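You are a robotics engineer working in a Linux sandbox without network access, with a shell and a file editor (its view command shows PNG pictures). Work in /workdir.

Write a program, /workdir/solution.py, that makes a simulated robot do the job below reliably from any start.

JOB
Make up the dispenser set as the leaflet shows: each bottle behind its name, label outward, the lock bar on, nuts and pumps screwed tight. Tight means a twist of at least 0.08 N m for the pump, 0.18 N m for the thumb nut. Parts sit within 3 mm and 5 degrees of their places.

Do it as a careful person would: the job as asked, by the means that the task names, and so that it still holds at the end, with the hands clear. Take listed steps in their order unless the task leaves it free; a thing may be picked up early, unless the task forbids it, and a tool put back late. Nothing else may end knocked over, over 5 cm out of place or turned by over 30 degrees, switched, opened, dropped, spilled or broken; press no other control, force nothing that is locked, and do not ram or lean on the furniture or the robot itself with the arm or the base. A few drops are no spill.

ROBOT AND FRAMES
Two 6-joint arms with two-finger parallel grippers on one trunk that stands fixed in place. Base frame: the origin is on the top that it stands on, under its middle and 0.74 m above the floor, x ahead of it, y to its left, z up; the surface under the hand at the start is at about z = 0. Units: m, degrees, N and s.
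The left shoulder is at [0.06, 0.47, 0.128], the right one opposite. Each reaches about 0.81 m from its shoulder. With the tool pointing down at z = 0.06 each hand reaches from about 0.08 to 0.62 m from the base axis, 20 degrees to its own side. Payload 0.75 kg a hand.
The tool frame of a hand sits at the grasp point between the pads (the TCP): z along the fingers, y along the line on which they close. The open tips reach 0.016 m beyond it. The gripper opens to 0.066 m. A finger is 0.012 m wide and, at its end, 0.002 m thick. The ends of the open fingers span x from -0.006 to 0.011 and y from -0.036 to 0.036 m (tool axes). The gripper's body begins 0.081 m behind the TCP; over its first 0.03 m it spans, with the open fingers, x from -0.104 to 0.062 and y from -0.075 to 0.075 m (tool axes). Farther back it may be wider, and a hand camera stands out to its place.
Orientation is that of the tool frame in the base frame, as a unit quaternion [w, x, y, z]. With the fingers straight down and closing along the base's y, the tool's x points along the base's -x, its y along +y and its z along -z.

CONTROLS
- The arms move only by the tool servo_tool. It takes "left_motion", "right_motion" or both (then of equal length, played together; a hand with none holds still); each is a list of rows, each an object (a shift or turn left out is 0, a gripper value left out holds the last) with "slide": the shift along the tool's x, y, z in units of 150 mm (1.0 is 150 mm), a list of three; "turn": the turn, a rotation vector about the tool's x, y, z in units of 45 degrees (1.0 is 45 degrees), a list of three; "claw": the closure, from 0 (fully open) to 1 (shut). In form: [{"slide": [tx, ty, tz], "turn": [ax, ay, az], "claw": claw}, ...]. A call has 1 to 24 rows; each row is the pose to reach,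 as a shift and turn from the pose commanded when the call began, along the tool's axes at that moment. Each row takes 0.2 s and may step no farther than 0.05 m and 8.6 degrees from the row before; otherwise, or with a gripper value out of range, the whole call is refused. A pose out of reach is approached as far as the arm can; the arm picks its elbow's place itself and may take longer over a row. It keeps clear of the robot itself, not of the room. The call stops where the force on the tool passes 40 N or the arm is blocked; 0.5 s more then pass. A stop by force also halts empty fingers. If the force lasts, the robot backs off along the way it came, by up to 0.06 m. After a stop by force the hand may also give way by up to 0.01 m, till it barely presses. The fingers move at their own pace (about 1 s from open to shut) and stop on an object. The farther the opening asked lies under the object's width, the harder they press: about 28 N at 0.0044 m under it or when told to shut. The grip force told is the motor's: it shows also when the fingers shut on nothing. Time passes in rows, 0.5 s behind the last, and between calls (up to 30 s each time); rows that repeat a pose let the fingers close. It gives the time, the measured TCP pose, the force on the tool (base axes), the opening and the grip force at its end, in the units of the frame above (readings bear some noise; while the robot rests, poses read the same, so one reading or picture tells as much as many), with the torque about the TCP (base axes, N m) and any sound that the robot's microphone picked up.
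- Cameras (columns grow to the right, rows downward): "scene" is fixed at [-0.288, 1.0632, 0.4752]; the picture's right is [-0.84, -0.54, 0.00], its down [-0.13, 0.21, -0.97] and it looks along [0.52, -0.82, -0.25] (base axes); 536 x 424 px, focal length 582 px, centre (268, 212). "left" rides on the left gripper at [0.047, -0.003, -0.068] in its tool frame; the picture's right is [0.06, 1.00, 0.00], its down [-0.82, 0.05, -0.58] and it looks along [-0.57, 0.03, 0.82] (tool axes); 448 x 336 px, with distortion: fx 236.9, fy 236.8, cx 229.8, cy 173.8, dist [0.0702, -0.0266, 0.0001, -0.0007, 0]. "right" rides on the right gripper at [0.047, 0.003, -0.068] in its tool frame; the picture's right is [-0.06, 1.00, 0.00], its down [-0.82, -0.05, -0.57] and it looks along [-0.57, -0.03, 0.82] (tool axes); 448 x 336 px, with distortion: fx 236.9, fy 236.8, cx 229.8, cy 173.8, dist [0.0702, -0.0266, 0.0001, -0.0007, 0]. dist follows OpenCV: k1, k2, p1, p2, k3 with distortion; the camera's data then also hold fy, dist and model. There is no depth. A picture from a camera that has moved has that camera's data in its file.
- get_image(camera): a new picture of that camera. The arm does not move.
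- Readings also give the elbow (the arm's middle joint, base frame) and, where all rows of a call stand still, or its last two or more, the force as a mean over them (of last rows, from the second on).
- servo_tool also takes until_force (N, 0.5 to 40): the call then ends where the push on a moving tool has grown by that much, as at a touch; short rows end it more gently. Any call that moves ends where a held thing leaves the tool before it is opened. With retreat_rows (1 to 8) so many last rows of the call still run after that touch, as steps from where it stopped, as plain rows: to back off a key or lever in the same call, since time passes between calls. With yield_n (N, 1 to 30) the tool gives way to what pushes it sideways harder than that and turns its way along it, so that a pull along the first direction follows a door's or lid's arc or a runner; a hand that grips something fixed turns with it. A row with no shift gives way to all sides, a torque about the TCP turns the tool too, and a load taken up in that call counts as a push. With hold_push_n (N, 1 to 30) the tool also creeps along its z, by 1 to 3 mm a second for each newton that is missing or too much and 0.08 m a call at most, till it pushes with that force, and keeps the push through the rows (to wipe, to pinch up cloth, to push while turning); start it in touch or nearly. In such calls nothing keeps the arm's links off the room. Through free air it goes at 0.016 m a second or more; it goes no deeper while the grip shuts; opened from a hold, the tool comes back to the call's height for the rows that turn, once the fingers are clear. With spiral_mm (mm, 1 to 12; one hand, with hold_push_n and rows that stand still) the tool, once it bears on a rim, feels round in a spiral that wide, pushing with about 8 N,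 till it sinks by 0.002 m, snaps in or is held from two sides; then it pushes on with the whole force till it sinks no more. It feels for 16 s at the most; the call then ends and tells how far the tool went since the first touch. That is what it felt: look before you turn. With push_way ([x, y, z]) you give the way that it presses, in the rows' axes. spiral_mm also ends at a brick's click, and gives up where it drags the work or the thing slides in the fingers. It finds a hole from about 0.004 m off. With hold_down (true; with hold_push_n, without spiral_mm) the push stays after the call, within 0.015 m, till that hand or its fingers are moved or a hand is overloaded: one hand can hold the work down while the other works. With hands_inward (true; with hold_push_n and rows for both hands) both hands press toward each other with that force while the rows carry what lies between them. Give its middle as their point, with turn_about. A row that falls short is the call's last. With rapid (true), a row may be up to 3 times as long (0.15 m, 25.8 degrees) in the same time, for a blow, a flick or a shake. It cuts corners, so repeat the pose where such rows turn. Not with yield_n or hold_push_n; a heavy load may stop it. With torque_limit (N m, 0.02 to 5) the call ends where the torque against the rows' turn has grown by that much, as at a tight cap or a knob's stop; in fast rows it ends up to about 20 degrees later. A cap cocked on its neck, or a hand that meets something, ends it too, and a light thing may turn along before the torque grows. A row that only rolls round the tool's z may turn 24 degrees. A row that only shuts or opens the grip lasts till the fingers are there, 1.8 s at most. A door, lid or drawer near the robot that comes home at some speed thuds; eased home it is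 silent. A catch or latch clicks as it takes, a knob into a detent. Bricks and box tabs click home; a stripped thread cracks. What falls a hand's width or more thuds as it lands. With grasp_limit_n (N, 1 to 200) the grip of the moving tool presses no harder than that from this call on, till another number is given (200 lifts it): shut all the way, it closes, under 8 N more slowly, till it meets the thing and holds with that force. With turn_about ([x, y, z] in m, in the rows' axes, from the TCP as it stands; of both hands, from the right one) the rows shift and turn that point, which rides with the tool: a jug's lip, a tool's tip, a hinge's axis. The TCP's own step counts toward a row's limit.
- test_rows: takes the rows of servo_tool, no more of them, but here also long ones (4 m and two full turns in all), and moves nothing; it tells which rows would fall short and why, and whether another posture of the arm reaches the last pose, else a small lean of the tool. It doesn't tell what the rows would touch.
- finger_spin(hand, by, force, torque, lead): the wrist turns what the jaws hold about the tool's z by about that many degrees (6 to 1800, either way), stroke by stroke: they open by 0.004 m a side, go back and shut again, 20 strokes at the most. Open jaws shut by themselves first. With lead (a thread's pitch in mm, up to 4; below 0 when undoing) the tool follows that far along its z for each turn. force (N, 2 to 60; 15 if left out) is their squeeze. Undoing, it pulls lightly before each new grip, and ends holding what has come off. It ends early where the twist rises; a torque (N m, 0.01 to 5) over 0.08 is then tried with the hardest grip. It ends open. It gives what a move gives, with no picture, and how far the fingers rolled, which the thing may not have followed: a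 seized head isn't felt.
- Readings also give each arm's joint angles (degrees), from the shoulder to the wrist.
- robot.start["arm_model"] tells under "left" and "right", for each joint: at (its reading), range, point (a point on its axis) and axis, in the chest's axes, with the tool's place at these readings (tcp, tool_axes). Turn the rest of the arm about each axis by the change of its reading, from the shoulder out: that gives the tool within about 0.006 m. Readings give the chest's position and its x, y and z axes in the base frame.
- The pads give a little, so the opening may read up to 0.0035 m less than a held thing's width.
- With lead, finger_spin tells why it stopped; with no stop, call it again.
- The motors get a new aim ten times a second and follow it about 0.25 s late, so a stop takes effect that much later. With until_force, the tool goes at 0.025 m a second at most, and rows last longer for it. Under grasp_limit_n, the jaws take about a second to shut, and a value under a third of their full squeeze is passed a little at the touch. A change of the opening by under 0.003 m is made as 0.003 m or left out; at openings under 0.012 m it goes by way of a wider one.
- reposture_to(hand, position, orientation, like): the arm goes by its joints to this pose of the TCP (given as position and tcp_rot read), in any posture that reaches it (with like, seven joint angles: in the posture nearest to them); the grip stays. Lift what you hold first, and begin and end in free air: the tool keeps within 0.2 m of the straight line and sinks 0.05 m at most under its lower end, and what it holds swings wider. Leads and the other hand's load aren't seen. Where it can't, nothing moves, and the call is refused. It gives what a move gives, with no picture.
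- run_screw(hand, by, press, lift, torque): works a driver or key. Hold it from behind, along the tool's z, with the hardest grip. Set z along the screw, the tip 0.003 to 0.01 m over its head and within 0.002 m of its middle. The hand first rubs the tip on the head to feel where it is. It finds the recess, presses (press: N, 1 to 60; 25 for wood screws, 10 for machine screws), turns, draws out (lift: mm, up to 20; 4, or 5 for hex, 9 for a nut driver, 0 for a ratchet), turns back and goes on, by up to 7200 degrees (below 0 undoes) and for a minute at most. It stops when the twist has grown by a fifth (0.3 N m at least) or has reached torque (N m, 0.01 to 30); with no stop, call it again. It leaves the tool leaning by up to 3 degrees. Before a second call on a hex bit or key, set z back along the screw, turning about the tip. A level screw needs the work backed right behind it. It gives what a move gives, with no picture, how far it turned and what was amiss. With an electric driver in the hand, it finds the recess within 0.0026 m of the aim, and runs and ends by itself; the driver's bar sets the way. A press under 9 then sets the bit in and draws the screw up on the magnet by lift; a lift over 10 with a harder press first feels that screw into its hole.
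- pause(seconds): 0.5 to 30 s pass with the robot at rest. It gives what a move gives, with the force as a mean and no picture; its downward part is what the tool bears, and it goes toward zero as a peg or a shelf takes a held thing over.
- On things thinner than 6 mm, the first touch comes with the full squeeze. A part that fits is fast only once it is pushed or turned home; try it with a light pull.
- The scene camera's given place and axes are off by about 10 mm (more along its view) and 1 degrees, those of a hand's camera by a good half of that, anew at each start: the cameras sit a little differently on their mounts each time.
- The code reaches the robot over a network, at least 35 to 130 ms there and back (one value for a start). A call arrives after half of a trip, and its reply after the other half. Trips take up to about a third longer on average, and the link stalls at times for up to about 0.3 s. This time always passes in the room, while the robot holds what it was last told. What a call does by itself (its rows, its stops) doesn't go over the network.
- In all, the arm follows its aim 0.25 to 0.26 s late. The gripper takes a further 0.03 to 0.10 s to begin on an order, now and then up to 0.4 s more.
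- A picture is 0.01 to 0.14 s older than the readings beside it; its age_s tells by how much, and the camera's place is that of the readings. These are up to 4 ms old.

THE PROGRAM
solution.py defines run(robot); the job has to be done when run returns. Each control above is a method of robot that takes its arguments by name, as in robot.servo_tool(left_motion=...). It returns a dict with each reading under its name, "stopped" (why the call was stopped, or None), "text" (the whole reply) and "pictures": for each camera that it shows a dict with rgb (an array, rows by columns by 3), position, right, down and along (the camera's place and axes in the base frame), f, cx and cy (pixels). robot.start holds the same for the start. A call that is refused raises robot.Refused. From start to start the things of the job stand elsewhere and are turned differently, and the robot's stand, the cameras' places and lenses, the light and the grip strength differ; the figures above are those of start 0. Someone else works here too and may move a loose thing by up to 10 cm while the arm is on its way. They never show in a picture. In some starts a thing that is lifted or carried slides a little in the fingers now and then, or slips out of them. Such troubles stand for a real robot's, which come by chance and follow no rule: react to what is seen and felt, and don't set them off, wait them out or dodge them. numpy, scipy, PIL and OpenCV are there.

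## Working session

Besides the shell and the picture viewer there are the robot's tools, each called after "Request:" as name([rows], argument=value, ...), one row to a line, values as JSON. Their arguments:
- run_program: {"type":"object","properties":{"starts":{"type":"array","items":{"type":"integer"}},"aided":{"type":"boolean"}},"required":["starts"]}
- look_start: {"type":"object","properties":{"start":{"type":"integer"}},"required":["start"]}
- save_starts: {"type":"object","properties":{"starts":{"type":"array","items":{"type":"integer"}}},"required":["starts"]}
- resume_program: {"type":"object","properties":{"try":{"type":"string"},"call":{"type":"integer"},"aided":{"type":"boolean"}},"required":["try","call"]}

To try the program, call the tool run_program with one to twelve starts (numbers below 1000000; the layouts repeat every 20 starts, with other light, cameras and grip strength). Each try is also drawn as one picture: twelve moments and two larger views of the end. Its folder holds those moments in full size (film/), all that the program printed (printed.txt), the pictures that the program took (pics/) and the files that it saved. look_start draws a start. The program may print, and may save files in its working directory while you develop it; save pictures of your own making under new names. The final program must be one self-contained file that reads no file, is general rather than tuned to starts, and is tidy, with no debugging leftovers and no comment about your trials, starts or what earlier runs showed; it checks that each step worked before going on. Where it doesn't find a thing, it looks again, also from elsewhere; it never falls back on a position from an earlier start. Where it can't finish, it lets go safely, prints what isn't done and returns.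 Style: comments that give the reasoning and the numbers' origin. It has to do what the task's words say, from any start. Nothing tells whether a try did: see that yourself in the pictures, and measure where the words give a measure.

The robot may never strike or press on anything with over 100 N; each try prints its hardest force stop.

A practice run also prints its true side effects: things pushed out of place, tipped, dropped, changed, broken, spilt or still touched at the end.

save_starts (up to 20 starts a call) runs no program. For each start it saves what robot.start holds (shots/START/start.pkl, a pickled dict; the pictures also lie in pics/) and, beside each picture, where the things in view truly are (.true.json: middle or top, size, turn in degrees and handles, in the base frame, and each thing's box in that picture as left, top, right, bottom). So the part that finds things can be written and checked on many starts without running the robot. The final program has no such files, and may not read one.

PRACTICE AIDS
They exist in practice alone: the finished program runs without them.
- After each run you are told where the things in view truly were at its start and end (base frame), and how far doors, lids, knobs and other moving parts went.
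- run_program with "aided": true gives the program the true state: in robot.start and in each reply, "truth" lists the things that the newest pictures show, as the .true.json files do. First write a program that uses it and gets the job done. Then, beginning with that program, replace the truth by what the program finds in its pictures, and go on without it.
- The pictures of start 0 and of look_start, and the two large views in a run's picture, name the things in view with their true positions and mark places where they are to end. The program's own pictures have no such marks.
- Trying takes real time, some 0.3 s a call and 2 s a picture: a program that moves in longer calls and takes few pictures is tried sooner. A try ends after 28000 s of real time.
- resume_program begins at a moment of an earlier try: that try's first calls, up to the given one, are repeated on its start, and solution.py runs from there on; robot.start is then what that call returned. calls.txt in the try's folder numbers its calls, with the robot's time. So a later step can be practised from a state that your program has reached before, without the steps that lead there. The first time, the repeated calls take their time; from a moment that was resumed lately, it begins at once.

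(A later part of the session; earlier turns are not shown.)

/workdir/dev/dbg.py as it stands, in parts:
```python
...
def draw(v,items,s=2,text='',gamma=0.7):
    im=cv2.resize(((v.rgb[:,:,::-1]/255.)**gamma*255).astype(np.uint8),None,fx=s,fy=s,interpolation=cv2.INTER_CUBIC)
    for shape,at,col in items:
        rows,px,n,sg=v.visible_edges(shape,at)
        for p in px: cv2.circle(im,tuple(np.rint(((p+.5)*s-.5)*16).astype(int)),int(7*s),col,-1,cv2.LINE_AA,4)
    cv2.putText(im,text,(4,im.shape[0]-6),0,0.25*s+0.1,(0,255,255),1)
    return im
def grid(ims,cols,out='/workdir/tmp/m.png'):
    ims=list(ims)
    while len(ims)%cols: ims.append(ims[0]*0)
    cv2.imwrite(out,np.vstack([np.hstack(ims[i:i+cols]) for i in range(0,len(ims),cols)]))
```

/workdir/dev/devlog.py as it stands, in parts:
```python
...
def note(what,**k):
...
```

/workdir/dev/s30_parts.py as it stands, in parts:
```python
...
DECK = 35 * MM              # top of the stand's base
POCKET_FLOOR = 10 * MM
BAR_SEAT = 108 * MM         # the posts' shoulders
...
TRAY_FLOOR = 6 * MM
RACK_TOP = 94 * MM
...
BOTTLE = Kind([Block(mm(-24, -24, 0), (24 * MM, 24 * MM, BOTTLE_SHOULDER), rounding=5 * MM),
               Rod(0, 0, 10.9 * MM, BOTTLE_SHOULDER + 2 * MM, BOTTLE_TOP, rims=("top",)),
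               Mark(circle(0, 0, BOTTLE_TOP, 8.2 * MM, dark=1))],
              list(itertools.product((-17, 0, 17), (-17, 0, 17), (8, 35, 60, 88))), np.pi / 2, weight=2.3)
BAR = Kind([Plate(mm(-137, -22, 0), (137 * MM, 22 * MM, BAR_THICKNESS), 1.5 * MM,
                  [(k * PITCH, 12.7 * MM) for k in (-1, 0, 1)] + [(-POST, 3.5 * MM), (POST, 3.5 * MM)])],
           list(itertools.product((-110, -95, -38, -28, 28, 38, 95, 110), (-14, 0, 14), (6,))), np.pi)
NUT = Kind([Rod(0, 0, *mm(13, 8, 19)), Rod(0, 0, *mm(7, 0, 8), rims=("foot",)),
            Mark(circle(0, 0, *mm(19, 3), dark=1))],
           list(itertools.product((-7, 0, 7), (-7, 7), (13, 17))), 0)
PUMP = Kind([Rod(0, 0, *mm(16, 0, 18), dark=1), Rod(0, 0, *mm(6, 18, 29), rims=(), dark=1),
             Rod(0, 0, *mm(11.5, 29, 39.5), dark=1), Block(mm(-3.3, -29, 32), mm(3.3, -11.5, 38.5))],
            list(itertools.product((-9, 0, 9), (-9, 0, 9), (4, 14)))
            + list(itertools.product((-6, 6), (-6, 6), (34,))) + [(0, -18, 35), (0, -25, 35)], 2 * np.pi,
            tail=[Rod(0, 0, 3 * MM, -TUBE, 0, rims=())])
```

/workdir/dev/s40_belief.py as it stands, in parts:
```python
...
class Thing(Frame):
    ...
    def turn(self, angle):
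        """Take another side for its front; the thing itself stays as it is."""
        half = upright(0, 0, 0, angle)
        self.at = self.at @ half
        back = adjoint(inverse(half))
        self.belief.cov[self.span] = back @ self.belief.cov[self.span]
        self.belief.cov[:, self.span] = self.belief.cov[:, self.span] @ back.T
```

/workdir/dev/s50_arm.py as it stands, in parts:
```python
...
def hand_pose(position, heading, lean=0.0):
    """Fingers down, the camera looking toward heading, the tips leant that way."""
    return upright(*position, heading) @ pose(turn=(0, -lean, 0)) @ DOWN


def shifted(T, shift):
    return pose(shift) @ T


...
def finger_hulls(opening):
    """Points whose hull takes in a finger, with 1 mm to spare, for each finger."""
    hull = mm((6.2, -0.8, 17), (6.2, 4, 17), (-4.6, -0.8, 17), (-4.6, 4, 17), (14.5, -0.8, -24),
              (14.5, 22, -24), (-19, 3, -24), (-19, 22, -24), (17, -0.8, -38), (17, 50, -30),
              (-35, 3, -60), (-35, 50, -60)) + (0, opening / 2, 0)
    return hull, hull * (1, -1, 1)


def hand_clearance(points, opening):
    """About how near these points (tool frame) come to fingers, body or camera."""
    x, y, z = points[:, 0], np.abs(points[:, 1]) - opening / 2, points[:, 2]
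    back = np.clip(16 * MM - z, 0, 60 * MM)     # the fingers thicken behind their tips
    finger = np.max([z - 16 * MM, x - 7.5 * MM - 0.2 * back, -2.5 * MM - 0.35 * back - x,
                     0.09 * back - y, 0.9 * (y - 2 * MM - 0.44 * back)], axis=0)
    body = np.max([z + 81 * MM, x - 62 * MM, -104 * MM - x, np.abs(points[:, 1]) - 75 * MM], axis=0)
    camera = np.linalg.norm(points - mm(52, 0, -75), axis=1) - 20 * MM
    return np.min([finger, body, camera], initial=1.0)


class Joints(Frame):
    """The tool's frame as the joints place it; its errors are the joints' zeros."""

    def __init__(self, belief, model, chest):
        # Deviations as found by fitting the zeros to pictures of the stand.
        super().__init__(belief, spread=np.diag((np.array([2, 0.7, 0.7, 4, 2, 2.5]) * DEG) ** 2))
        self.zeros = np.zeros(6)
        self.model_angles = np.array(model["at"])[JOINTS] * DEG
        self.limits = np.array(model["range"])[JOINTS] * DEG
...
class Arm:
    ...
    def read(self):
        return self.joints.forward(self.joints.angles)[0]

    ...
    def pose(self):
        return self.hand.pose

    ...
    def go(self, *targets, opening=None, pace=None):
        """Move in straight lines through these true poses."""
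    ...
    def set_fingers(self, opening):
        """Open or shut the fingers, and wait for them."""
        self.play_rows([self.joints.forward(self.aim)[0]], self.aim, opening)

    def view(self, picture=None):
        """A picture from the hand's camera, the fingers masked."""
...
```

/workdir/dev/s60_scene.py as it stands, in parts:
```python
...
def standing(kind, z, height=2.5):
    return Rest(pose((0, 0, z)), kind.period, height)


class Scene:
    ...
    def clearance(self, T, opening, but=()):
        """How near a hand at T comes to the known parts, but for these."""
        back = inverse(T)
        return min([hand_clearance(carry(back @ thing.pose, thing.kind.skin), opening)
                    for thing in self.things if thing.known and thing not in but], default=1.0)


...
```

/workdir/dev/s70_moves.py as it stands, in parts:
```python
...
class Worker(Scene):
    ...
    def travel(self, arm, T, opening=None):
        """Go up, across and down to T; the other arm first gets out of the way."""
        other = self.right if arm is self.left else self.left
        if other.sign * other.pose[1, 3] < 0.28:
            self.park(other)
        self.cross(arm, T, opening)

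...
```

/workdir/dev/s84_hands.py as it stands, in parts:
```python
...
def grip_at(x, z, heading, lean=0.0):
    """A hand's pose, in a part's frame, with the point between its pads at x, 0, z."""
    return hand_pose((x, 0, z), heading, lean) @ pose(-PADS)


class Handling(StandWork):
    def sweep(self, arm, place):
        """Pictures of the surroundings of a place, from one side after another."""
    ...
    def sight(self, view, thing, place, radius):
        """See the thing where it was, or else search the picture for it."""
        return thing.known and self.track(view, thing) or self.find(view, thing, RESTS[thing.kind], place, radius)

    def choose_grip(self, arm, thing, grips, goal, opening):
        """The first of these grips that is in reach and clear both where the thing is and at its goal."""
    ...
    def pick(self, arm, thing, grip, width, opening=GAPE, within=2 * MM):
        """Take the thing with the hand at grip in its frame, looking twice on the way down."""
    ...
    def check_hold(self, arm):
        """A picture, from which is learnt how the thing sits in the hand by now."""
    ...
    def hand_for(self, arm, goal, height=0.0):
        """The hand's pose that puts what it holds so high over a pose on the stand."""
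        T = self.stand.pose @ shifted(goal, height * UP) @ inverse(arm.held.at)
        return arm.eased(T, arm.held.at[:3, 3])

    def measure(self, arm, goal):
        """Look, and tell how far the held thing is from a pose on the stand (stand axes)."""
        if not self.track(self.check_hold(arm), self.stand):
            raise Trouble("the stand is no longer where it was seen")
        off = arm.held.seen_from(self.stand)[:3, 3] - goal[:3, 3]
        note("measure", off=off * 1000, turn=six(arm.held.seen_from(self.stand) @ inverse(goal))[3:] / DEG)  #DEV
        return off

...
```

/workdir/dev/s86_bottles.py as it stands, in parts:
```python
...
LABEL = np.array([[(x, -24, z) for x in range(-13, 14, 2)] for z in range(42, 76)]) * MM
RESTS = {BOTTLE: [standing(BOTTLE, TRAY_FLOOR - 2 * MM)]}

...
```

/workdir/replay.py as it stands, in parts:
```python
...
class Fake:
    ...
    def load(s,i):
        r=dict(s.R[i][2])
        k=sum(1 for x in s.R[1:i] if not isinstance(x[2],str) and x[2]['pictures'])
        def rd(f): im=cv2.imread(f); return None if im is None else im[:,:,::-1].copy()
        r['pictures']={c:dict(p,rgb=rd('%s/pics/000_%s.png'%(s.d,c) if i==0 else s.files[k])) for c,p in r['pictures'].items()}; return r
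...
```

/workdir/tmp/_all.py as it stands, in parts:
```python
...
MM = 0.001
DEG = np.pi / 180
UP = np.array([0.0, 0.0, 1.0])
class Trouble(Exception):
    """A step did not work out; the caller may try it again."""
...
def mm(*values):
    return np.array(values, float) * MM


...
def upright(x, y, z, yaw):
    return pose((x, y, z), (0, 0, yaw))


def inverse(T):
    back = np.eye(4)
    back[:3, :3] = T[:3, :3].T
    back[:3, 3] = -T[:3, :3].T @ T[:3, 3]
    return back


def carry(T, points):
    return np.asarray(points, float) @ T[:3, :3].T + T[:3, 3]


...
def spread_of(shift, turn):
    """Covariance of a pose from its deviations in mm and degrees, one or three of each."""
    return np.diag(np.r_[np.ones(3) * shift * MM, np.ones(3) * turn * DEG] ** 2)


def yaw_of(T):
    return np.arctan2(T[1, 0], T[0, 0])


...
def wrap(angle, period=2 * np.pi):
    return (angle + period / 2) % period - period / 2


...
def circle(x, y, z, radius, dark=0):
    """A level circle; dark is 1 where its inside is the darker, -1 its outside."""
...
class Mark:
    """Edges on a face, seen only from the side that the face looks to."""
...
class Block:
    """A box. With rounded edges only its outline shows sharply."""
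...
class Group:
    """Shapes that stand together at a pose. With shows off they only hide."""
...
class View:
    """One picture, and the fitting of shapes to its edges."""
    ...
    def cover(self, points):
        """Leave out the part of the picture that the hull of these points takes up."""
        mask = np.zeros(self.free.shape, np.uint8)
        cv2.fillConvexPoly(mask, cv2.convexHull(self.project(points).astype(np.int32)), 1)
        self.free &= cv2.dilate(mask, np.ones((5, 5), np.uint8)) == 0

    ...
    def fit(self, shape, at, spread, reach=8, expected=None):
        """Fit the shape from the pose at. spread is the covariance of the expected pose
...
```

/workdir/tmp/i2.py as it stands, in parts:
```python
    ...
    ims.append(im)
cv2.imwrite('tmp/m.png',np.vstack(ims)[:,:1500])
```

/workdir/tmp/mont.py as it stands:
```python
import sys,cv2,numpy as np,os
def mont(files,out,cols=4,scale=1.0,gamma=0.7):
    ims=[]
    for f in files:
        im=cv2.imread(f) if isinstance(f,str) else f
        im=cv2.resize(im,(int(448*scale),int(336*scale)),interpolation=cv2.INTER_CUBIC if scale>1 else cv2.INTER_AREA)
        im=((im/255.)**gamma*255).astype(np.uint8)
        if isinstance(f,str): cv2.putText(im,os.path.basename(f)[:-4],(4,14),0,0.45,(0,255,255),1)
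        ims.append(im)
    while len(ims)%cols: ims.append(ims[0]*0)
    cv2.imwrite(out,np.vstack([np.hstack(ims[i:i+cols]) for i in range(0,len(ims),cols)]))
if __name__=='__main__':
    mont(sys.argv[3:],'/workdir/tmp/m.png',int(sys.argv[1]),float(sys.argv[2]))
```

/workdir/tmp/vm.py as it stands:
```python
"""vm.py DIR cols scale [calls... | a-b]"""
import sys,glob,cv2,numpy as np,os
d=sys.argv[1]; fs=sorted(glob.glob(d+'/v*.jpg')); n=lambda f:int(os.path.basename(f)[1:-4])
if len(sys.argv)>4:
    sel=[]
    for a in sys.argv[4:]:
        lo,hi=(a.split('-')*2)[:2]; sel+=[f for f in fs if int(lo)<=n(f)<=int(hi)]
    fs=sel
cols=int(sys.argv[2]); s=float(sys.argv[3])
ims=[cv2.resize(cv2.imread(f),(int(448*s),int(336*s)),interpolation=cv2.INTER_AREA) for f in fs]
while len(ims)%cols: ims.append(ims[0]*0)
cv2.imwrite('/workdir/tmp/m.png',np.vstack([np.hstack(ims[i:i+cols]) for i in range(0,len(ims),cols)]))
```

```bash
cd /workdir; python3 - <<'E'
import json,glob
for s in range(20):
    seen={}
    for f in sorted(glob.glob(f'shots/{s}/pics/*.true.json')):
        for t in json.load(open(f))['things']:
            if t['name'] in('lock bar','thumb nut','pump'): seen[(t['name'],tuple(t['centre']))]=t
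    print(s,' '.join('%s%s y%d'%(k[0][:1],[round(x*1000) for x in k[1][:2]],t.get('yaw')) for k,t in sorted(seen.items())))
print({k[0]:(t['size'],t['foot_top_z']) for k,t in seen.items()})
E
grep -n "bar\b" -i runs/017_start9/printed.txt | head; cat dev/e3.py
```

```text
0 l[384, -241] y-1 p[291, -329] y-91 p[376, -330] y-91 p[461, -332] y-91 t[318, 295] y2 t[418, 299] y2
1 l[377, -172] y-8 p[274, -249] y-98 p[358, -260] y-98 p[443, -271] y-98 t[327, 277] y-2 t[427, 273] y-2
2 l[370, -178] y-7 p[268, -256] y-97 p[353, -267] y-97 p[437, -277] y-97 t[310, 261] y10 t[408, 278] y10
3 l[386, -247] y-1 p[292, -335] y-91 p[377, -337] y-91 p[454, -315] y-114 t[328, 295] y18 t[423, 326] y18
4 l[342, -236] y12 p[271, -343] y-78 p[355, -325] y-78 p[438, -307] y-78 t[320, 305] y4 t[420, 312] y4
5 l[371, -197] y-8 p[268, -273] y-98 p[352, -285] y-98 p[436, -297] y-98 t[301, 290] y-7 t[400, 278] y-7
6 l[375, -207] y-2 p[280, -293] y-92 p[365, -297] y-92 p[450, -300] y-92 t[315, 297] y-12 t[412, 276] y-12
7 l[382, -245] y-6 p[281, -325] y-96 p[366, -334] y-96 p[450, -343] y-96 t[311, 258] y4 t[411, 265] y4
8 l[338, -231] y18 p[277, -344] y-72 p[354, -336] y162 p[440, -293] y-72 t[302, 303] y-9 t[401, 288] y-9
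9 l[375, -118] y-6 p[275, -198] y-96 p[347, -188] y-63 p[444, -215] y-96 t[377, 268] y-10
10 l[358, -202] y3 p[271, -296] y-87 p[356, -292] y-87 p[440, -273] y-15 t[312, 292] y0 t[412, 293] y0
11 l[353, -176] y15 p[289, -287] y-75 p[371, -264] y-75 p[453, -242] y-75 t[290, 269] y0 t[390, 269] y0
12 l[346, -211] y10 p[273, -316] y-80 p[356, -301] y-80 p[440, -286] y-80 t[323, 266] y1 t[423, 269] y1
13 l[346, -184] y8 p[268, -286] y-82 p[352, -274] y-82 p[436, -263] y-82 t[313, 266] y-3 t[413, 262] y-3
14 l[372, -184] y0 p[280, -274] y-90 p[365, -274] y-90 t[292, 303] y1 t[392, 304] y1
15 l[359, -166] y-2 p[264, -252] y-92 p[349, -255] y-92 p[434, -259] y-92 t[316, 273] y-7 t[415, 260] y-7
16 l[341, -143] y12 p[271, -250] y-78 p[354, -232] y-78 p[437, -214] y-78 t[330, 261] y20 t[423, 296] y20
17 l[388, -198] y0 p[296, -288] y-90 p[381, -288] y-90 p[466, -289] y-90 t[325, 264] y-4 t[424, 258] y-4
18 l[348, -204] y5 p[265, -302] y-85 p[349, -295] y-85 p[434, -287] y-85 t[315, 273] y2 t[415, 277] y2
19 l[368, -250] y6 p[285, -348] y-84 p[370, -340] y-84 p[455, -332] y-84 t[306, 254] y3 t[406, 259] y3
{'lock bar': ([0.274, 0.044, 0.008], [0.02, 0.028]), 'pump': ([0.032, 0.045, 0.12], [0.014, 0.134]), 'thumb nut': ([0.026, 0.026, 0.019], [0.006, 0.025])}
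def resume(job):
    arm=job.left; b=arm.held; goal=b.goal=shifted(b.goal,mm(0,0,2)); depth=DECK-POCKET_FLOOR
    arm.adrift=False; arm.grasp=arm.opening; arm.sag[:]=0
    at=lambda: _f(b.seen_from(job.stand)[:3,3],1000)+_f(six(inverse(goal)@b.seen_from(job.stand))[3:]/DEG)
    for R in (6,9):
      for off in ((0,0),(0,0),(0,-3),(3,0),(-3,0),(0,3),(2,2),(-2,-2)):
        g=shifted(goal,mm(*off,0))
        arm.go(job.hand_for(arm,g,depth+0.004),pace=0.006)
        job.track(job.check_hold(arm),job.stand)
        ok=arm.settle(job.hand_for(arm,g,depth+0.004),1.2*MM,carry(b.at,[(0,0,0)]),4)
        a0=at()
        arm.go(job.hand_for(arm,g,depth-0.003),pace=0.002); a1=at()
        arm.stir((R*MM,R*MM/2),0.006)
        job.track(job.check_hold(arm),job.stand)
        say('PECK',R,off,a0,a1,'seen',at(),_f(six(DOWN@b.at)[3:]/DEG))
```

```bash
cd /workdir; sed -i 's/^POCKET_FLOOR = 10 \* MM/POCKET_FLOOR = 12 * MM/' dev/s30_parts.py
cat > dev/e4.py <<'E'
def resume(job):
    L,R=job.left,job.right
    out=[]
    L.go(hand_pose((0.30,0.15,0.33),-90*DEG,20*DEG))
    L.go(hand_pose((0.32,0.10,0.33),-90*DEG,65*DEG))
    for hd,op in ((0,66),(0,50),(0,36),(90,66),(180,66),(-90,66)):
        R.go(hand_pose((0.32,-0.12,0.24),hd*DEG),opening=op*MM); R.set_fingers(op*MM)
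        v=L.view()
        out.append((v.rgb,inverse(v.pose)@R.pose,v.f,v.centre,v.dist,hd,op))
    pickle.dump(out,open('hand.pkl','wb'))
E
python3 build.py dev/e4.py 017_start9 137
```

```text
1635 lines
```

Request:
resume_program(try="017_start9", call=137)

```text
start 9: the program ran to its end; ended at 236 s after 21 calls; force stops 0; side effects: none; picture: runs/018_start9/film.png
truly, at the start (base frame, m): dispenser stand middle [0.37, 0.033, 0.064], turned -177.0 degrees; shampoo bottle middle [0.343, 0.361, 0.068], turned -100.0 degrees; conditioner bottle middle [0.441, 0.343, 0.068], turned -100.0 degrees; body wash bottle middle [0.244, 0.379, 0.068], turned -100.0 degrees; lock bar middle [0.375, -0.118, 0.024], turned -6.0 degrees; pump middle [0.275, -0.198, 0.074], turned -96.0 degrees; pump middle [0.347, -0.188, 0.074], turned -63.0 degrees; pump middle [0.444, -0.215, 0.074], turned -96.0 degrees; thumb nut middle [0.377, 0.268, 0.016], turned -10.0 degrees; blue bottle tray middle [0.337, 0.326, 0.007], turned -100.0 degrees; blue pump tray middle [0.371, -0.162, 0.047], turned -96.0 degrees; dispenser leaflet middle [0.689, -0.02, 0.133], turned -88.0 degrees
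truly, at the end (base frame, m): dispenser stand middle [0.223, -0.002, 0.064], turned -169.0 degrees; shampoo bottle middle [0.288, 0.01, 0.074], turned -169.0 degrees; conditioner bottle middle [0.223, -0.003, 0.074], turned -169.0 degrees; body wash bottle middle [0.158, -0.015, 0.074], turned -169.0 degrees; lock bar middle [0.375, -0.118, 0.024], turned -6.0 degrees; pump middle [0.275, -0.198, 0.074], turned -96.0 degrees; pump middle [0.347, -0.188, 0.074], turned -63.0 degrees; pump middle [0.444, -0.215, 0.074], turned -96.0 degrees; thumb nut middle [0.279, 0.286, 0.016], turned -10.0 degrees; thumb nut middle [0.377, 0.268, 0.016], turned -10.0 degrees; blue pump tray middle [0.371, -0.162, 0.047], turned -96.0 degrees; blue bottle tray middle [0.337, 0.326, 0.007], turned -100.0 degrees; dispenser leaflet middle [0.689, -0.02, 0.133], turned -88.0 degrees
```

```bash
cd /workdir; cat > tmp/h1.py <<'E'
import pickle,numpy as np,cv2
out=pickle.load(open('runs/018_start9/hand.pkl','rb'))
ims=[]
for rgb,at,f,c,d,hd,op in out:
    # rectify onto the tool plane facing the camera
    u=np.arange(-130,131,.6); z=np.arange(-190,31,.6)
    U,Z=np.meshgrid(u,z)
    P=np.stack([U,0*U,Z],-1) if hd in(0,180) else np.stack([0*U,U,Z],-1)
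    P=P*.001@at[:3,:3].T+at[:3,3]
    uu=P[...,:2]/P[...,2:]; r2=(uu*uu).sum(-1,keepdims=True); px=(uu*(1+d[0]*r2+d[1]*r2*r2)*f+c).astype(np.float32)
    im=cv2.remap(((rgb[:,:,::-1]/255.)**.5*255).astype(np.uint8),px,None,cv2.INTER_CUBIC)
    for k in range(-120,121,20):
        x=int((k+130)/.6); cv2.line(im,(x,0),(x,im.shape[0]),(0,160,160) if k else (0,0,255),1); cv2.putText(im,str(k),(x-10,im.shape[0]-3),0,.35,(0,255,255),1)
    for k in range(-180,21,20):
        y=int((k+190)/.6); cv2.line(im,(0,y),(im.shape[1],y),(0,160,160),1); cv2.putText(im,str(k),(0,y),0,.35,(0,255,255),1)
    cv2.putText(im,f'{hd} {op}',(40,20),0,.6,(0,255,0),2); ims.append(im)
cv2.imwrite('tmp/m.png',np.vstack([np.hstack(ims[:3]),np.hstack(ims[3:])]))
E
python3 tmp/h1.py
```

```text
(no output)
```

View /workdir/tmp/m.png

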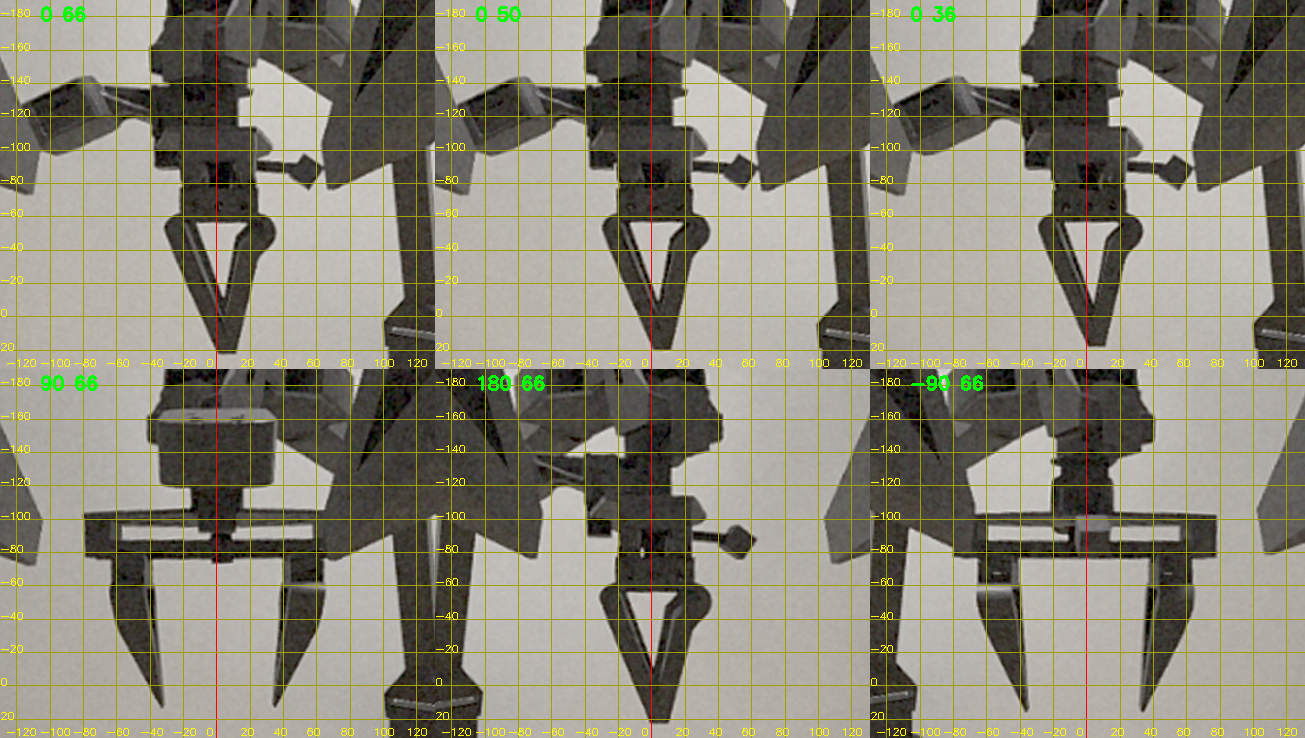

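```bash
cd /workdir; python3 - <<'E'
import re
p='dev/s50_arm.py'; s=open(p).read()
a=s.index('def hand_clearance'); b=s.index('class Joints')
s=s[:a]+'''def hand_clearance(points, opening):
    """About how near these points (tool frame) come to the hand, whose outline was
    measured in pictures from the other hand's camera."""
    x, y, z = points[:, 0], np.abs(points[:, 1]), points[:, 2]
    back = np.clip(16 * MM - z, 0, 66 * MM)     # the fingers thicken behind their tips
    out = y - opening / 2
    finger = np.max([z - 16 * MM, 0.95 * (x - 7.5 * MM - 0.33 * back), 0.95 * (-2.5 * MM - 0.37 * back - x),
                     0.09 * back - out, 0.9 * (out - 2 * MM - 0.44 * back)], axis=0)
    rail = np.max([z + 79 * MM, np.abs(x) - 16 * MM, y - 77 * MM], axis=0)
    body = np.max([z + 88 * MM, x - 35 * MM, -110 * MM - x, y - 28 * MM], axis=0)
    camera = np.linalg.norm(points - mm(52, 0, -83), axis=1) - 16 * MM
    return np.min([finger, rail, body, camera], initial=1.0)


'''+s[b:]
open(p,'w').write(s)
p='dev/s86_bottles.py'; s=open(p).read()
s=s.replace("RESTS = {BOTTLE: [standing(BOTTLE, TRAY_FLOOR - 2 * MM)]}","""RESTS = {BOTTLE: [standing(BOTTLE, TRAY_FLOOR - 2 * MM)], BAR: [standing(BAR, 20 * MM)],
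         NUT: [standing(NUT, TRAY_FLOOR - MM)], PUMP: [standing(PUMP, RACK_TOP)]}""")
open(p,'w').write(s)
E
cat > dev/s88_bar.py <<'E'


# ---------------------------------------------------------------- the lock bar

class BarWork(BottleWork):
    def survey_rack(self):
        place = np.array([0.36, -0.24, 0])
        for view in self.sweep(self.right, place):
            seen = [self.sight(view, thing, place, 0.2) for thing in (self.bar, *self.pumps)]
            if all(seen):
                return
        raise Trouble("the lock bar was not found")

    def take_bar(self):
        arm, bar = self.right, self.bar
        self.survey_rack()
        if abs(wrap(yaw_of(bar.pose) - yaw_of(self.stand.pose))) > 90 * DEG:
            bar.turn(np.pi)
        bar.goal = goal = pose((0, 0, BAR_SEAT))
        grips = [grip_at(x * MM, 17.5 * MM, h * DEG) for x in (0, 33, -33) for h in (0, 180)]
        note("clear", c=np.array([self.clearance(bar.pose @ g, 56 * MM, [bar]) for g in grips]))  #DEV
        grips.sort(key=lambda g: (-min(self.clearance(bar.pose @ g, 56 * MM, [bar]), 8 * MM), (bar.pose @ g)[0, 0]))
        self.pick(arm, bar, self.choose_grip(arm, bar, grips, self.stand.pose @ goal, 56 * MM), 44 * MM, 56 * MM)
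        arm.go(shifted(arm.pose, 0.03 * UP))
        self.check_hold(arm)
        self.travel(arm, self.hand_for(arm, goal, 0.06))
        self.measure(arm, goal)
E
cat > dev/e5.py <<'E'
def resume(job):
    job.take_bar()
    arm=job.right; goal=job.bar.goal
    arm.go(job.hand_for(arm,goal,0.033),pace=0.008)
    job.measure(arm,goal)
E
python3 build.py dev/e5.py 017_start9 137
```

```text
1661 lines
```

Request:
resume_program(try="017_start9", call=137)

```text
start 9: the program crashed; ended at 228 s after 9 calls; force stops 0; side effects: none; picture: runs/019_start9/film.png
truly, at the start (base frame, m): dispenser stand middle [0.37, 0.033, 0.064], turned -177.0 degrees; shampoo bottle middle [0.343, 0.361, 0.068], turned -100.0 degrees; conditioner bottle middle [0.441, 0.343, 0.068], turned -100.0 degrees; body wash bottle middle [0.244, 0.379, 0.068], turned -100.0 degrees; lock bar middle [0.375, -0.118, 0.024], turned -6.0 degrees; pump middle [0.275, -0.198, 0.074], turned -96.0 degrees; pump middle [0.347, -0.188, 0.074], turned -63.0 degrees; pump middle [0.444, -0.215, 0.074], turned -96.0 degrees; thumb nut middle [0.377, 0.268, 0.016], turned -10.0 degrees; blue bottle tray middle [0.337, 0.326, 0.007], turned -100.0 degrees; blue pump tray middle [0.371, -0.162, 0.047], turned -96.0 degrees; dispenser leaflet middle [0.689, -0.02, 0.133], turned -88.0 degrees
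truly, at the end (base frame, m): dispenser stand middle [0.223, -0.002, 0.064], turned -169.0 degrees; shampoo bottle middle [0.288, 0.01, 0.074], turned -169.0 degrees; conditioner bottle middle [0.223, -0.003, 0.074], turned -169.0 degrees; body wash bottle middle [0.158, -0.015, 0.074], turned -169.0 degrees; lock bar middle [0.375, -0.118, 0.024], turned -6.0 degrees; pump middle [0.275, -0.198, 0.074], turned -96.0 degrees; pump middle [0.347, -0.188, 0.074], turned -63.0 degrees; pump middle [0.444, -0.215, 0.074], turned -96.0 degrees; thumb nut middle [0.279, 0.286, 0.016], turned -10.0 degrees; thumb nut middle [0.377, 0.268, 0.016], turned -10.0 degrees; blue pump tray middle [0.371, -0.162, 0.047], turned -96.0 degrees; blue bottle tray middle [0.337, 0.326, 0.007], turned -100.0 degrees; dispenser leaflet middle [0.689, -0.02, 0.133], turned -88.0 degrees
Traceback (most recent call last):
  File "solution.py", line 1651, in run
    try: _run(_Recorder(robot))
         ~~~~^^^^^^^^^^^^^^^^^^
  File "solution.py", line 1591, in run
    resume(job)
    ~~~~~~^^^^^
  File "solution.py", line 1578, in resume
    job.take_bar()
    ~~~~~~~~~~~~^^
  File "solution.py", line 1572, in take_bar
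    self.pick(arm, bar, self.choose_grip(arm, bar, grips, self.stand.pose @ goal, 56 * MM), 44 * MM, 56 * MM)
    ~~~~~~~~~^^^^^^^^^^^^^^^^^^^^^^^^^^^^^^^^^^^^^^^^^^^^^^^^^^^^^^^^^^^^^^^^^^^^^^^^^^^^^^^^^^^^^^^^^^^^^^^^
  File "solution.py", line 1380, in pick
    raise Trouble(f"the {thing.name} is no longer where it was seen")
<run_path>.Trouble: the lock bar is no longer where it was seen
```

```bash
cd /workdir; head -24 runs/019_start9/dev.txt | cut -c1-170; python3 tmp/vm.py runs/019_start9 2 1.4
```

```text
138 l go [330.0 320.0 240.0] hd -0 lean 0 off [-1.0 0.4 -5.1] [0.4 0.3 -0.4] F [-0.6 -0.2 1.5] lag [-0.2 -0.5 -0.6 0.2 0.4 -0.1] mv [-54.5 -5.4 22.7 7.9 -5.4 -2.1] 
139 r go [268.5 -211.1 250.9] hd -18 lean 15 off [1.2 -1.4 0.1] [0.3 0.1 -0.0] F [-2.4 -3.7 -3.4] lag [0.6 0.6 -0.6 -0.4 0.2 0.7] mv [31.1 2.2 -3.2 -15.3 -2.4 48.9] 
140    r OK  find lock bar r0.86 m0.89 n140 c1.00 s2 [377.0 -117.0 15.8] yaw 173.8 tilt 0.1
140    r OK  find pump r0.72 m0.76 n80 c1.00 s1 [452.7 -218.0 89.9] yaw -96.5 tilt 0.1
140    r OK  find pump r0.61 m0.64 n104 c1.00 s1 [353.3 -185.4 90.5] yaw 76.3 tilt 0.4
140    find pump NOT FOUND
141 r go [349.8 -317.4 258.5] hd 82 lean 10 off [-0.8 -0.4 2.3] [0.9 -0.3 0.2] F [2.1 2.1 2.4] lag [0.4 0.1 -0.6 -0.7 0.3 0.3] mv [-37.6 -1.6 -0.1 23.7 -0.0 -137.7] 
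142    r BAD lock bar r0.49 m0.51 n105 c0.00 s5 [377.8 -110.4 19.1] yaw 173.8 tilt 0.3
142    r OK  find lock bar r0.60 m0.62 n107 c0.56 s3 [379.1 -107.1 15.1] yaw 173.6 tilt 0.9
142    r OK  pump r0.64 m0.68 n68 c0.00 s1 [451.1 -216.2 91.0] yaw -97.1 tilt 0.2
142    r OK  pump r0.68 m0.71 n87 c0.00 s0 [352.4 -183.8 90.6] yaw 76.3 tilt 0.6
142    find pump NOT FOUND
143 r go [334.7 -259.4 240.2] hd 37 lean 0 off [-0.9 -1.7 -0.7] [0.4 0.2 -0.3] F [-3.3 -4.9 -3.8] lag [0.5 0.8 -1.0 -0.6 0.4 0.4] mv [15.2 7.2 -4.2 -9.0 2.7 60.5] 
144    r BAD lock bar r0.49 m0.52 n161 c0.00 s10 [377.4 -105.7 22.5] yaw 173.8 tilt 0.5
144    r OK  find lock bar r0.61 m0.66 n157 c1.00 s11 [392.8 -111.2 10.6] yaw 173.7 tilt 0.9
144    r OK  pump r0.61 m0.64 n88 c0.00 s1 [453.2 -215.9 91.8] yaw -97.4 tilt 0.1
144    r OK  pump r0.57 m0.59 n95 c0.00 s0 [353.8 -183.0 91.9] yaw 76.1 tilt 0.5
144    r OK  find pump r0.58 m0.60 n155 c0.96 s1 [281.6 -197.0 91.8] yaw -99.1 tilt 0.4
144 clear {'c': [-0.0015, -0.0006, -0.0112, -0.0115, 0.0132, 0.0104]}
145 r go [427.6 -114.2 170.9] hd -6 lean 1 off [-0.2 -0.5 -2.2] [0.0 0.3 -0.1] F [-8.1 -7.3 -2.4] lag [0.2 0.4 -0.8 -0.3 0.3 0.4] mv [6.9 36.4 -39.0 -0.4 3.4 50.4] 
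146    r BAD lock bar r0.43 m0.60 n200 c0.00 s30 [392.4 -119.1 20.6] yaw 174.0 tilt 1.0
146 Traceback (most recent call last):
  File "solution.py", line 1651, in run
    try: _run(_Recorder(robot))
```

View /workdir/tmp/m.png

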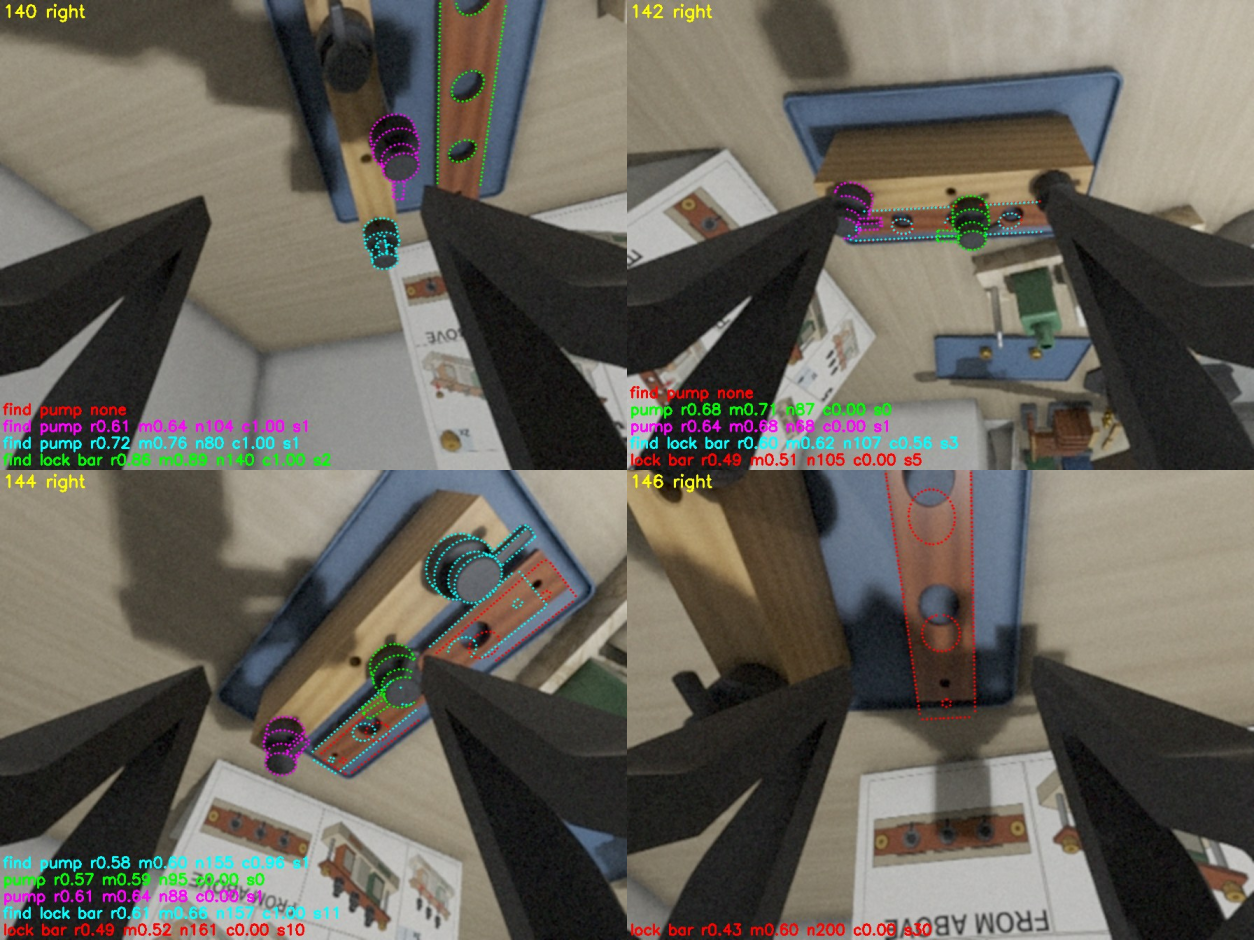

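```bash
cd /workdir; cat dev/dbg.py | head -50; ls runs/019_start9/pics | tail; cat tmp/g1.py | head -60
```

```text
import sys,os,pickle,json,glob,time
sys.path.insert(0,'/workdir/tmp')
import numpy as np, cv2
from mont import mont
np.set_printoptions(suppress=True,precision=2,linewidth=220)
def load(*names):
    src=''.join(open(f).read() for f in sorted(glob.glob('/workdir/dev/s[0-9][0-9]_*.py')) if not names or os.path.basename(f)[1:3] in names)
    g={}; exec(compile(src,'/workdir/tmp/_all.py','exec'),g); open('/workdir/tmp/_all.py','w').write(src); return g
def draw(v,items,s=2,text='',gamma=0.7):
    im=cv2.resize(((v.rgb[:,:,::-1]/255.)**gamma*255).astype(np.uint8),None,fx=s,fy=s,interpolation=cv2.INTER_CUBIC)
    for shape,at,col in items:
        rows,px,n,sg=v.visible_edges(shape,at)
        for p in px: cv2.circle(im,tuple(np.rint(((p+.5)*s-.5)*16).astype(int)),int(7*s),col,-1,cv2.LINE_AA,4)
    cv2.putText(im,text,(4,im.shape[0]-6),0,0.25*s+0.1,(0,255,255),1)
    return im
def grid(ims,cols,out='/workdir/tmp/m.png'):
    ims=list(ims)
    while len(ims)%cols: ims.append(ims[0]*0)
    cv2.imwrite(out,np.vstack([np.hstack(ims[i:i+cols]) for i in range(0,len(ims),cols)]))
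164_left.json
164_left.png
167_right.json
167_right.png
170_right.json
170_right.png
172_right.json
172_right.png
174_right.json
174_right.png
import sys; sys.path.insert(0,'dev')
from geo import *
def mkbottle(g,arg=None):
    w=g['w']
    return Group([Block(mm(-w,-w,0),mm(w,w,g['H']),g['r']*MM),Rod(0,0,*mm(g['nr'],g['H']+2,g['top']),rims=('top',)),Mark(circle(0,0,*mm(g['top'],g['ir']),1))])
BG=dict(w=24,H=95,r=3.5,nr=11,top=123,ir=8.5)
def mknut(g,arg=None):
    return Group([Rod(0,0,*mm(13,g['f'],g['top'])),Rod(0,0,*mm(g['hr'],0,g['f']),rims=('foot',)),Mark(circle(0,0,*mm(g['top'],g['ir']),1))])
NG=dict(f=8,top=19,hr=7,ir=3)
def mkbar(g,arg=None):
    sh=[Block(mm(-137,-g['W'],0),mm(137,g['W'],8))]
    sh+=[Mark(circle(*mm(k*g['p'],0,8,g['hr']))) for k in(-1,0,1)]+[Mark(circle(*mm(k*g['px'],0,8,g['er']),1)) for k in(-1,1)]
    return Group(sh)
LG=dict(W=22,p=66,hr=12.3,px=122,er=3.75)
def mkpump(g,arg=None):
    return Group([Rod(0,0,*mm(16,0,g['c'])),Rod(0,0,*mm(g['sr'],g['c'],g['h0']),rims=()),Rod(0,0,*mm(g['hr'],g['h0'],g['top'])),
      Block(mm(-g['nw'],-29,g['n0']),mm(g['nw'],-g['hr'],g['n1']))])
PG=dict(c=19,sr=7,h0=29,hr=11.5,top=40,nw=3.5,n0=31,n1=38)
MK={'bottle':(mkbottle,BG),'nut':(mknut,NG),'bar':(mkbar,LG),'pump':(mkpump,PG)}
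def collect(kind,runs,near=.24):
    items=[]; mk,g=MK[kind]
    a=np.arange(-.03,.031,.003); XY=np.array([(x,y,z) for x in a for y in a for z in(-.008,0,.008)])
    for run,s in runs:
        st=pickle.load(open(f'shots/{s}/start.pkl','rb')); L=pickle.load(open(f'runs/{run}/log.pkl','rb'))
        mount={h:fitmount(View(st['pictures'][h]),h,st[h+'_opening'])[0].at for h in M0}
        for i,e in enumerate(L):
            if 'pic' not in e or e['h']=='scene' or e['tag'] in('sweep','claw','held') or not e['truth']: continue
            h=e['h']; v=View(e['pic']); maskfing(v,mount[h],e['r'][h+'_opening']); cam=tool(G,e['r'],h)@inverse(mount[h])
            for t in e['truth']:
                if not t['name'].endswith(kind) or t['tilt']>3: continue
                W=upright(*t['centre'][:2],t['foot_top_z'][0],t['yaw']*DEG)
                if kind=='pump': W=W@pose((0,.0065,.08))
                ex=inverse(cam)@W
                if length(ex[:3,3])>near: continue
                sh=mk(g)
                A=adjoint(inverse(ex)); sp=A@np.diag(np.array([12*MM]*3+[3*DEG]*3)**2)@A.T
                c=v.search(sh,[(ex@upright(0,0,0,d*DEG),XY@cam[:3,:3]) for d in(-4,0,4)],best=5,slack=3)
                fs=[v.fit(sh,at,sp,reach=10,expected=ex) for at in c]; f=max(fs,key=lambda f:f.match*f.count**.3)
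                if f.match>.55 and f.count>25: items.append(dict(v=v,at=f.at,spread=sp,expected=ex,tag=f'{s}/{i} {f.match:.2f}'))
    return items
def crop(e,sh,n=300):
    v=e['v']; rows,px,_,_=v.visible_edges(sh,e['at']); lo,hi=px.min(0),px.max(0); c=(lo+hi)/2; r=max(hi-lo)/2+8; s=n/(2*r)
    M=np.array([[s,0,n/2-s*c[0]],[0,s,n/2-s*c[1]]]); im=cv2.warpAffine(((v.rgb[:,:,::-1]/255.)**.6*255).astype(np.uint8),M,(n,n),flags=cv2.INTER_CUBIC)
    for p in px: cv2.circle(im,tuple(np.rint((M@[*p,1])*16).astype(int)),16,(0,0,255),-1,cv2.LINE_AA,4)
    cv2.putText(im,e.get('tag',''),(3,14),0,.45,(0,255,255),1); return im
if __name__=='__main__':
    ims=[]
    for kind,free in(('bottle',['H','r','nr','top','ir']),('nut',['f','hr','ir']),('bar',['W','p','hr','px','er']),('pump',['c','sr','h0','hr','top','nw','n0','n1'])):
        items=collect(kind,[('006_start9',9),('004_start10',10)],{'bar':.3,'nut':.2,'pump':.2}.get(kind,.25)); print(kind,len(items))
        g=bundle(G,MK[kind][0],MK[kind][1],free,items,iters=6)
        items.sort(key=lambda e:-e['fit'].count)
        ims+=[crop(e,MK[kind][0](g)) for e in (items*6)[:6]]
    grid(ims,6)
```

```bash
cd /workdir; cat > tmp/views.py <<'E'
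"""views(run): the View objects of a dev run by call, with .pose the believed camera pose"""
import sys; sys.path.insert(0,'/workdir/dev')
from dbg import *
G=load(); globals().update({k:v for k,v in G.items() if k not in('draw','grid','load')})
def views(run):
    d='/workdir/runs/'+run; L=pickle.load(open(d+'/log.pkl','rb')); R=L['replies']
    files=sorted((f for f in glob.glob(d+'/pics/*.png') if not os.path.basename(f).startswith('000_')),key=lambda f:int(os.path.basename(f).split('_')[0]))
    idx=[i for i,x in enumerate(R) if i and not isinstance(x[2],str) and x[2]['pictures']]
    files=files[len(files)-len(idx):]
    base=int(open(d+'/dev.txt').read().split('\n')[-2].split()[0])-(len(R)-1)
    out={}
    for i,f in zip(idx,files):
        side,p=list(R[i][2]['pictures'].items())[0]
        v=View(dict(p,rgb=cv2.imread(f)[:,:,::-1].copy())); v.side=side; v.call=i+base
        v.entries=es=[e for e in L['log'] if e['call']==v.call]
        ok=[e for e in es if e['ok'] and e['world'] is not None]
        if ok: v.pose=ok[0]['world']@inverse(ok[0]['at'])
        if es:
            for hull in finger_hulls(es[0]['opening']): v.cover(carry(inverse(es[0]['mount']),hull))
        out[v.call]=v
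    return out
E
cat > tmp/r1.py <<'E'
exec(open('/workdir/tmp/views.py').read())
V=views('019_start9'); print(V.keys())
def rack(L,W,H=94,f=6,r=3.5): return Group([Block(mm(-L,-W,f),mm(L,W,H))]+[Mark(circle(*mm(k*85,0,H,r),1)) for k in(-1,0,1)])
ims=[]
for c in (140,142,144):
    v=V[c]; e=[e for e in v.entries if 'pump' in e['name'] and e['ok']][0]
    cam=e['world']@inverse(e['at'])
    ex=inverse(cam)@upright(.367,-.2065,-.003,-6*DEG)
    best=[]
    for L in range(104,135,3):
        for W in range(14,26,2):
            f=v.fit(rack(L,W),ex,spread_of((4,4,2),(.5,.5,1)),14); best.append((f.match,L,W,f))
    best.sort(key=lambda b:-b[0]); print([(round(b[0],2),b[1],b[2]) for b in best[:6]])
    m,L,W,f=best[0]; ims.append(draw(v,[(rack(L,W),f.at,(0,255,0))]))
grid(ims,2)
E
python3 tmp/r1.py
```

```text
dict_keys([140, 142, 144, 146])
[(0.66, 113, 18), (0.66, 122, 18), (0.66, 131, 18), (0.65, 119, 18), (0.65, 110, 18), (0.65, 128, 18)]
[(0.79, 119, 18), (0.76, 116, 18), (0.74, 113, 16), (0.72, 116, 22), (0.72, 116, 24), (0.71, 116, 20)]
[(0.74, 113, 24), (0.74, 122, 18), (0.73, 116, 24), (0.72, 119, 18), (0.69, 122, 22), (0.69, 119, 24)]
```

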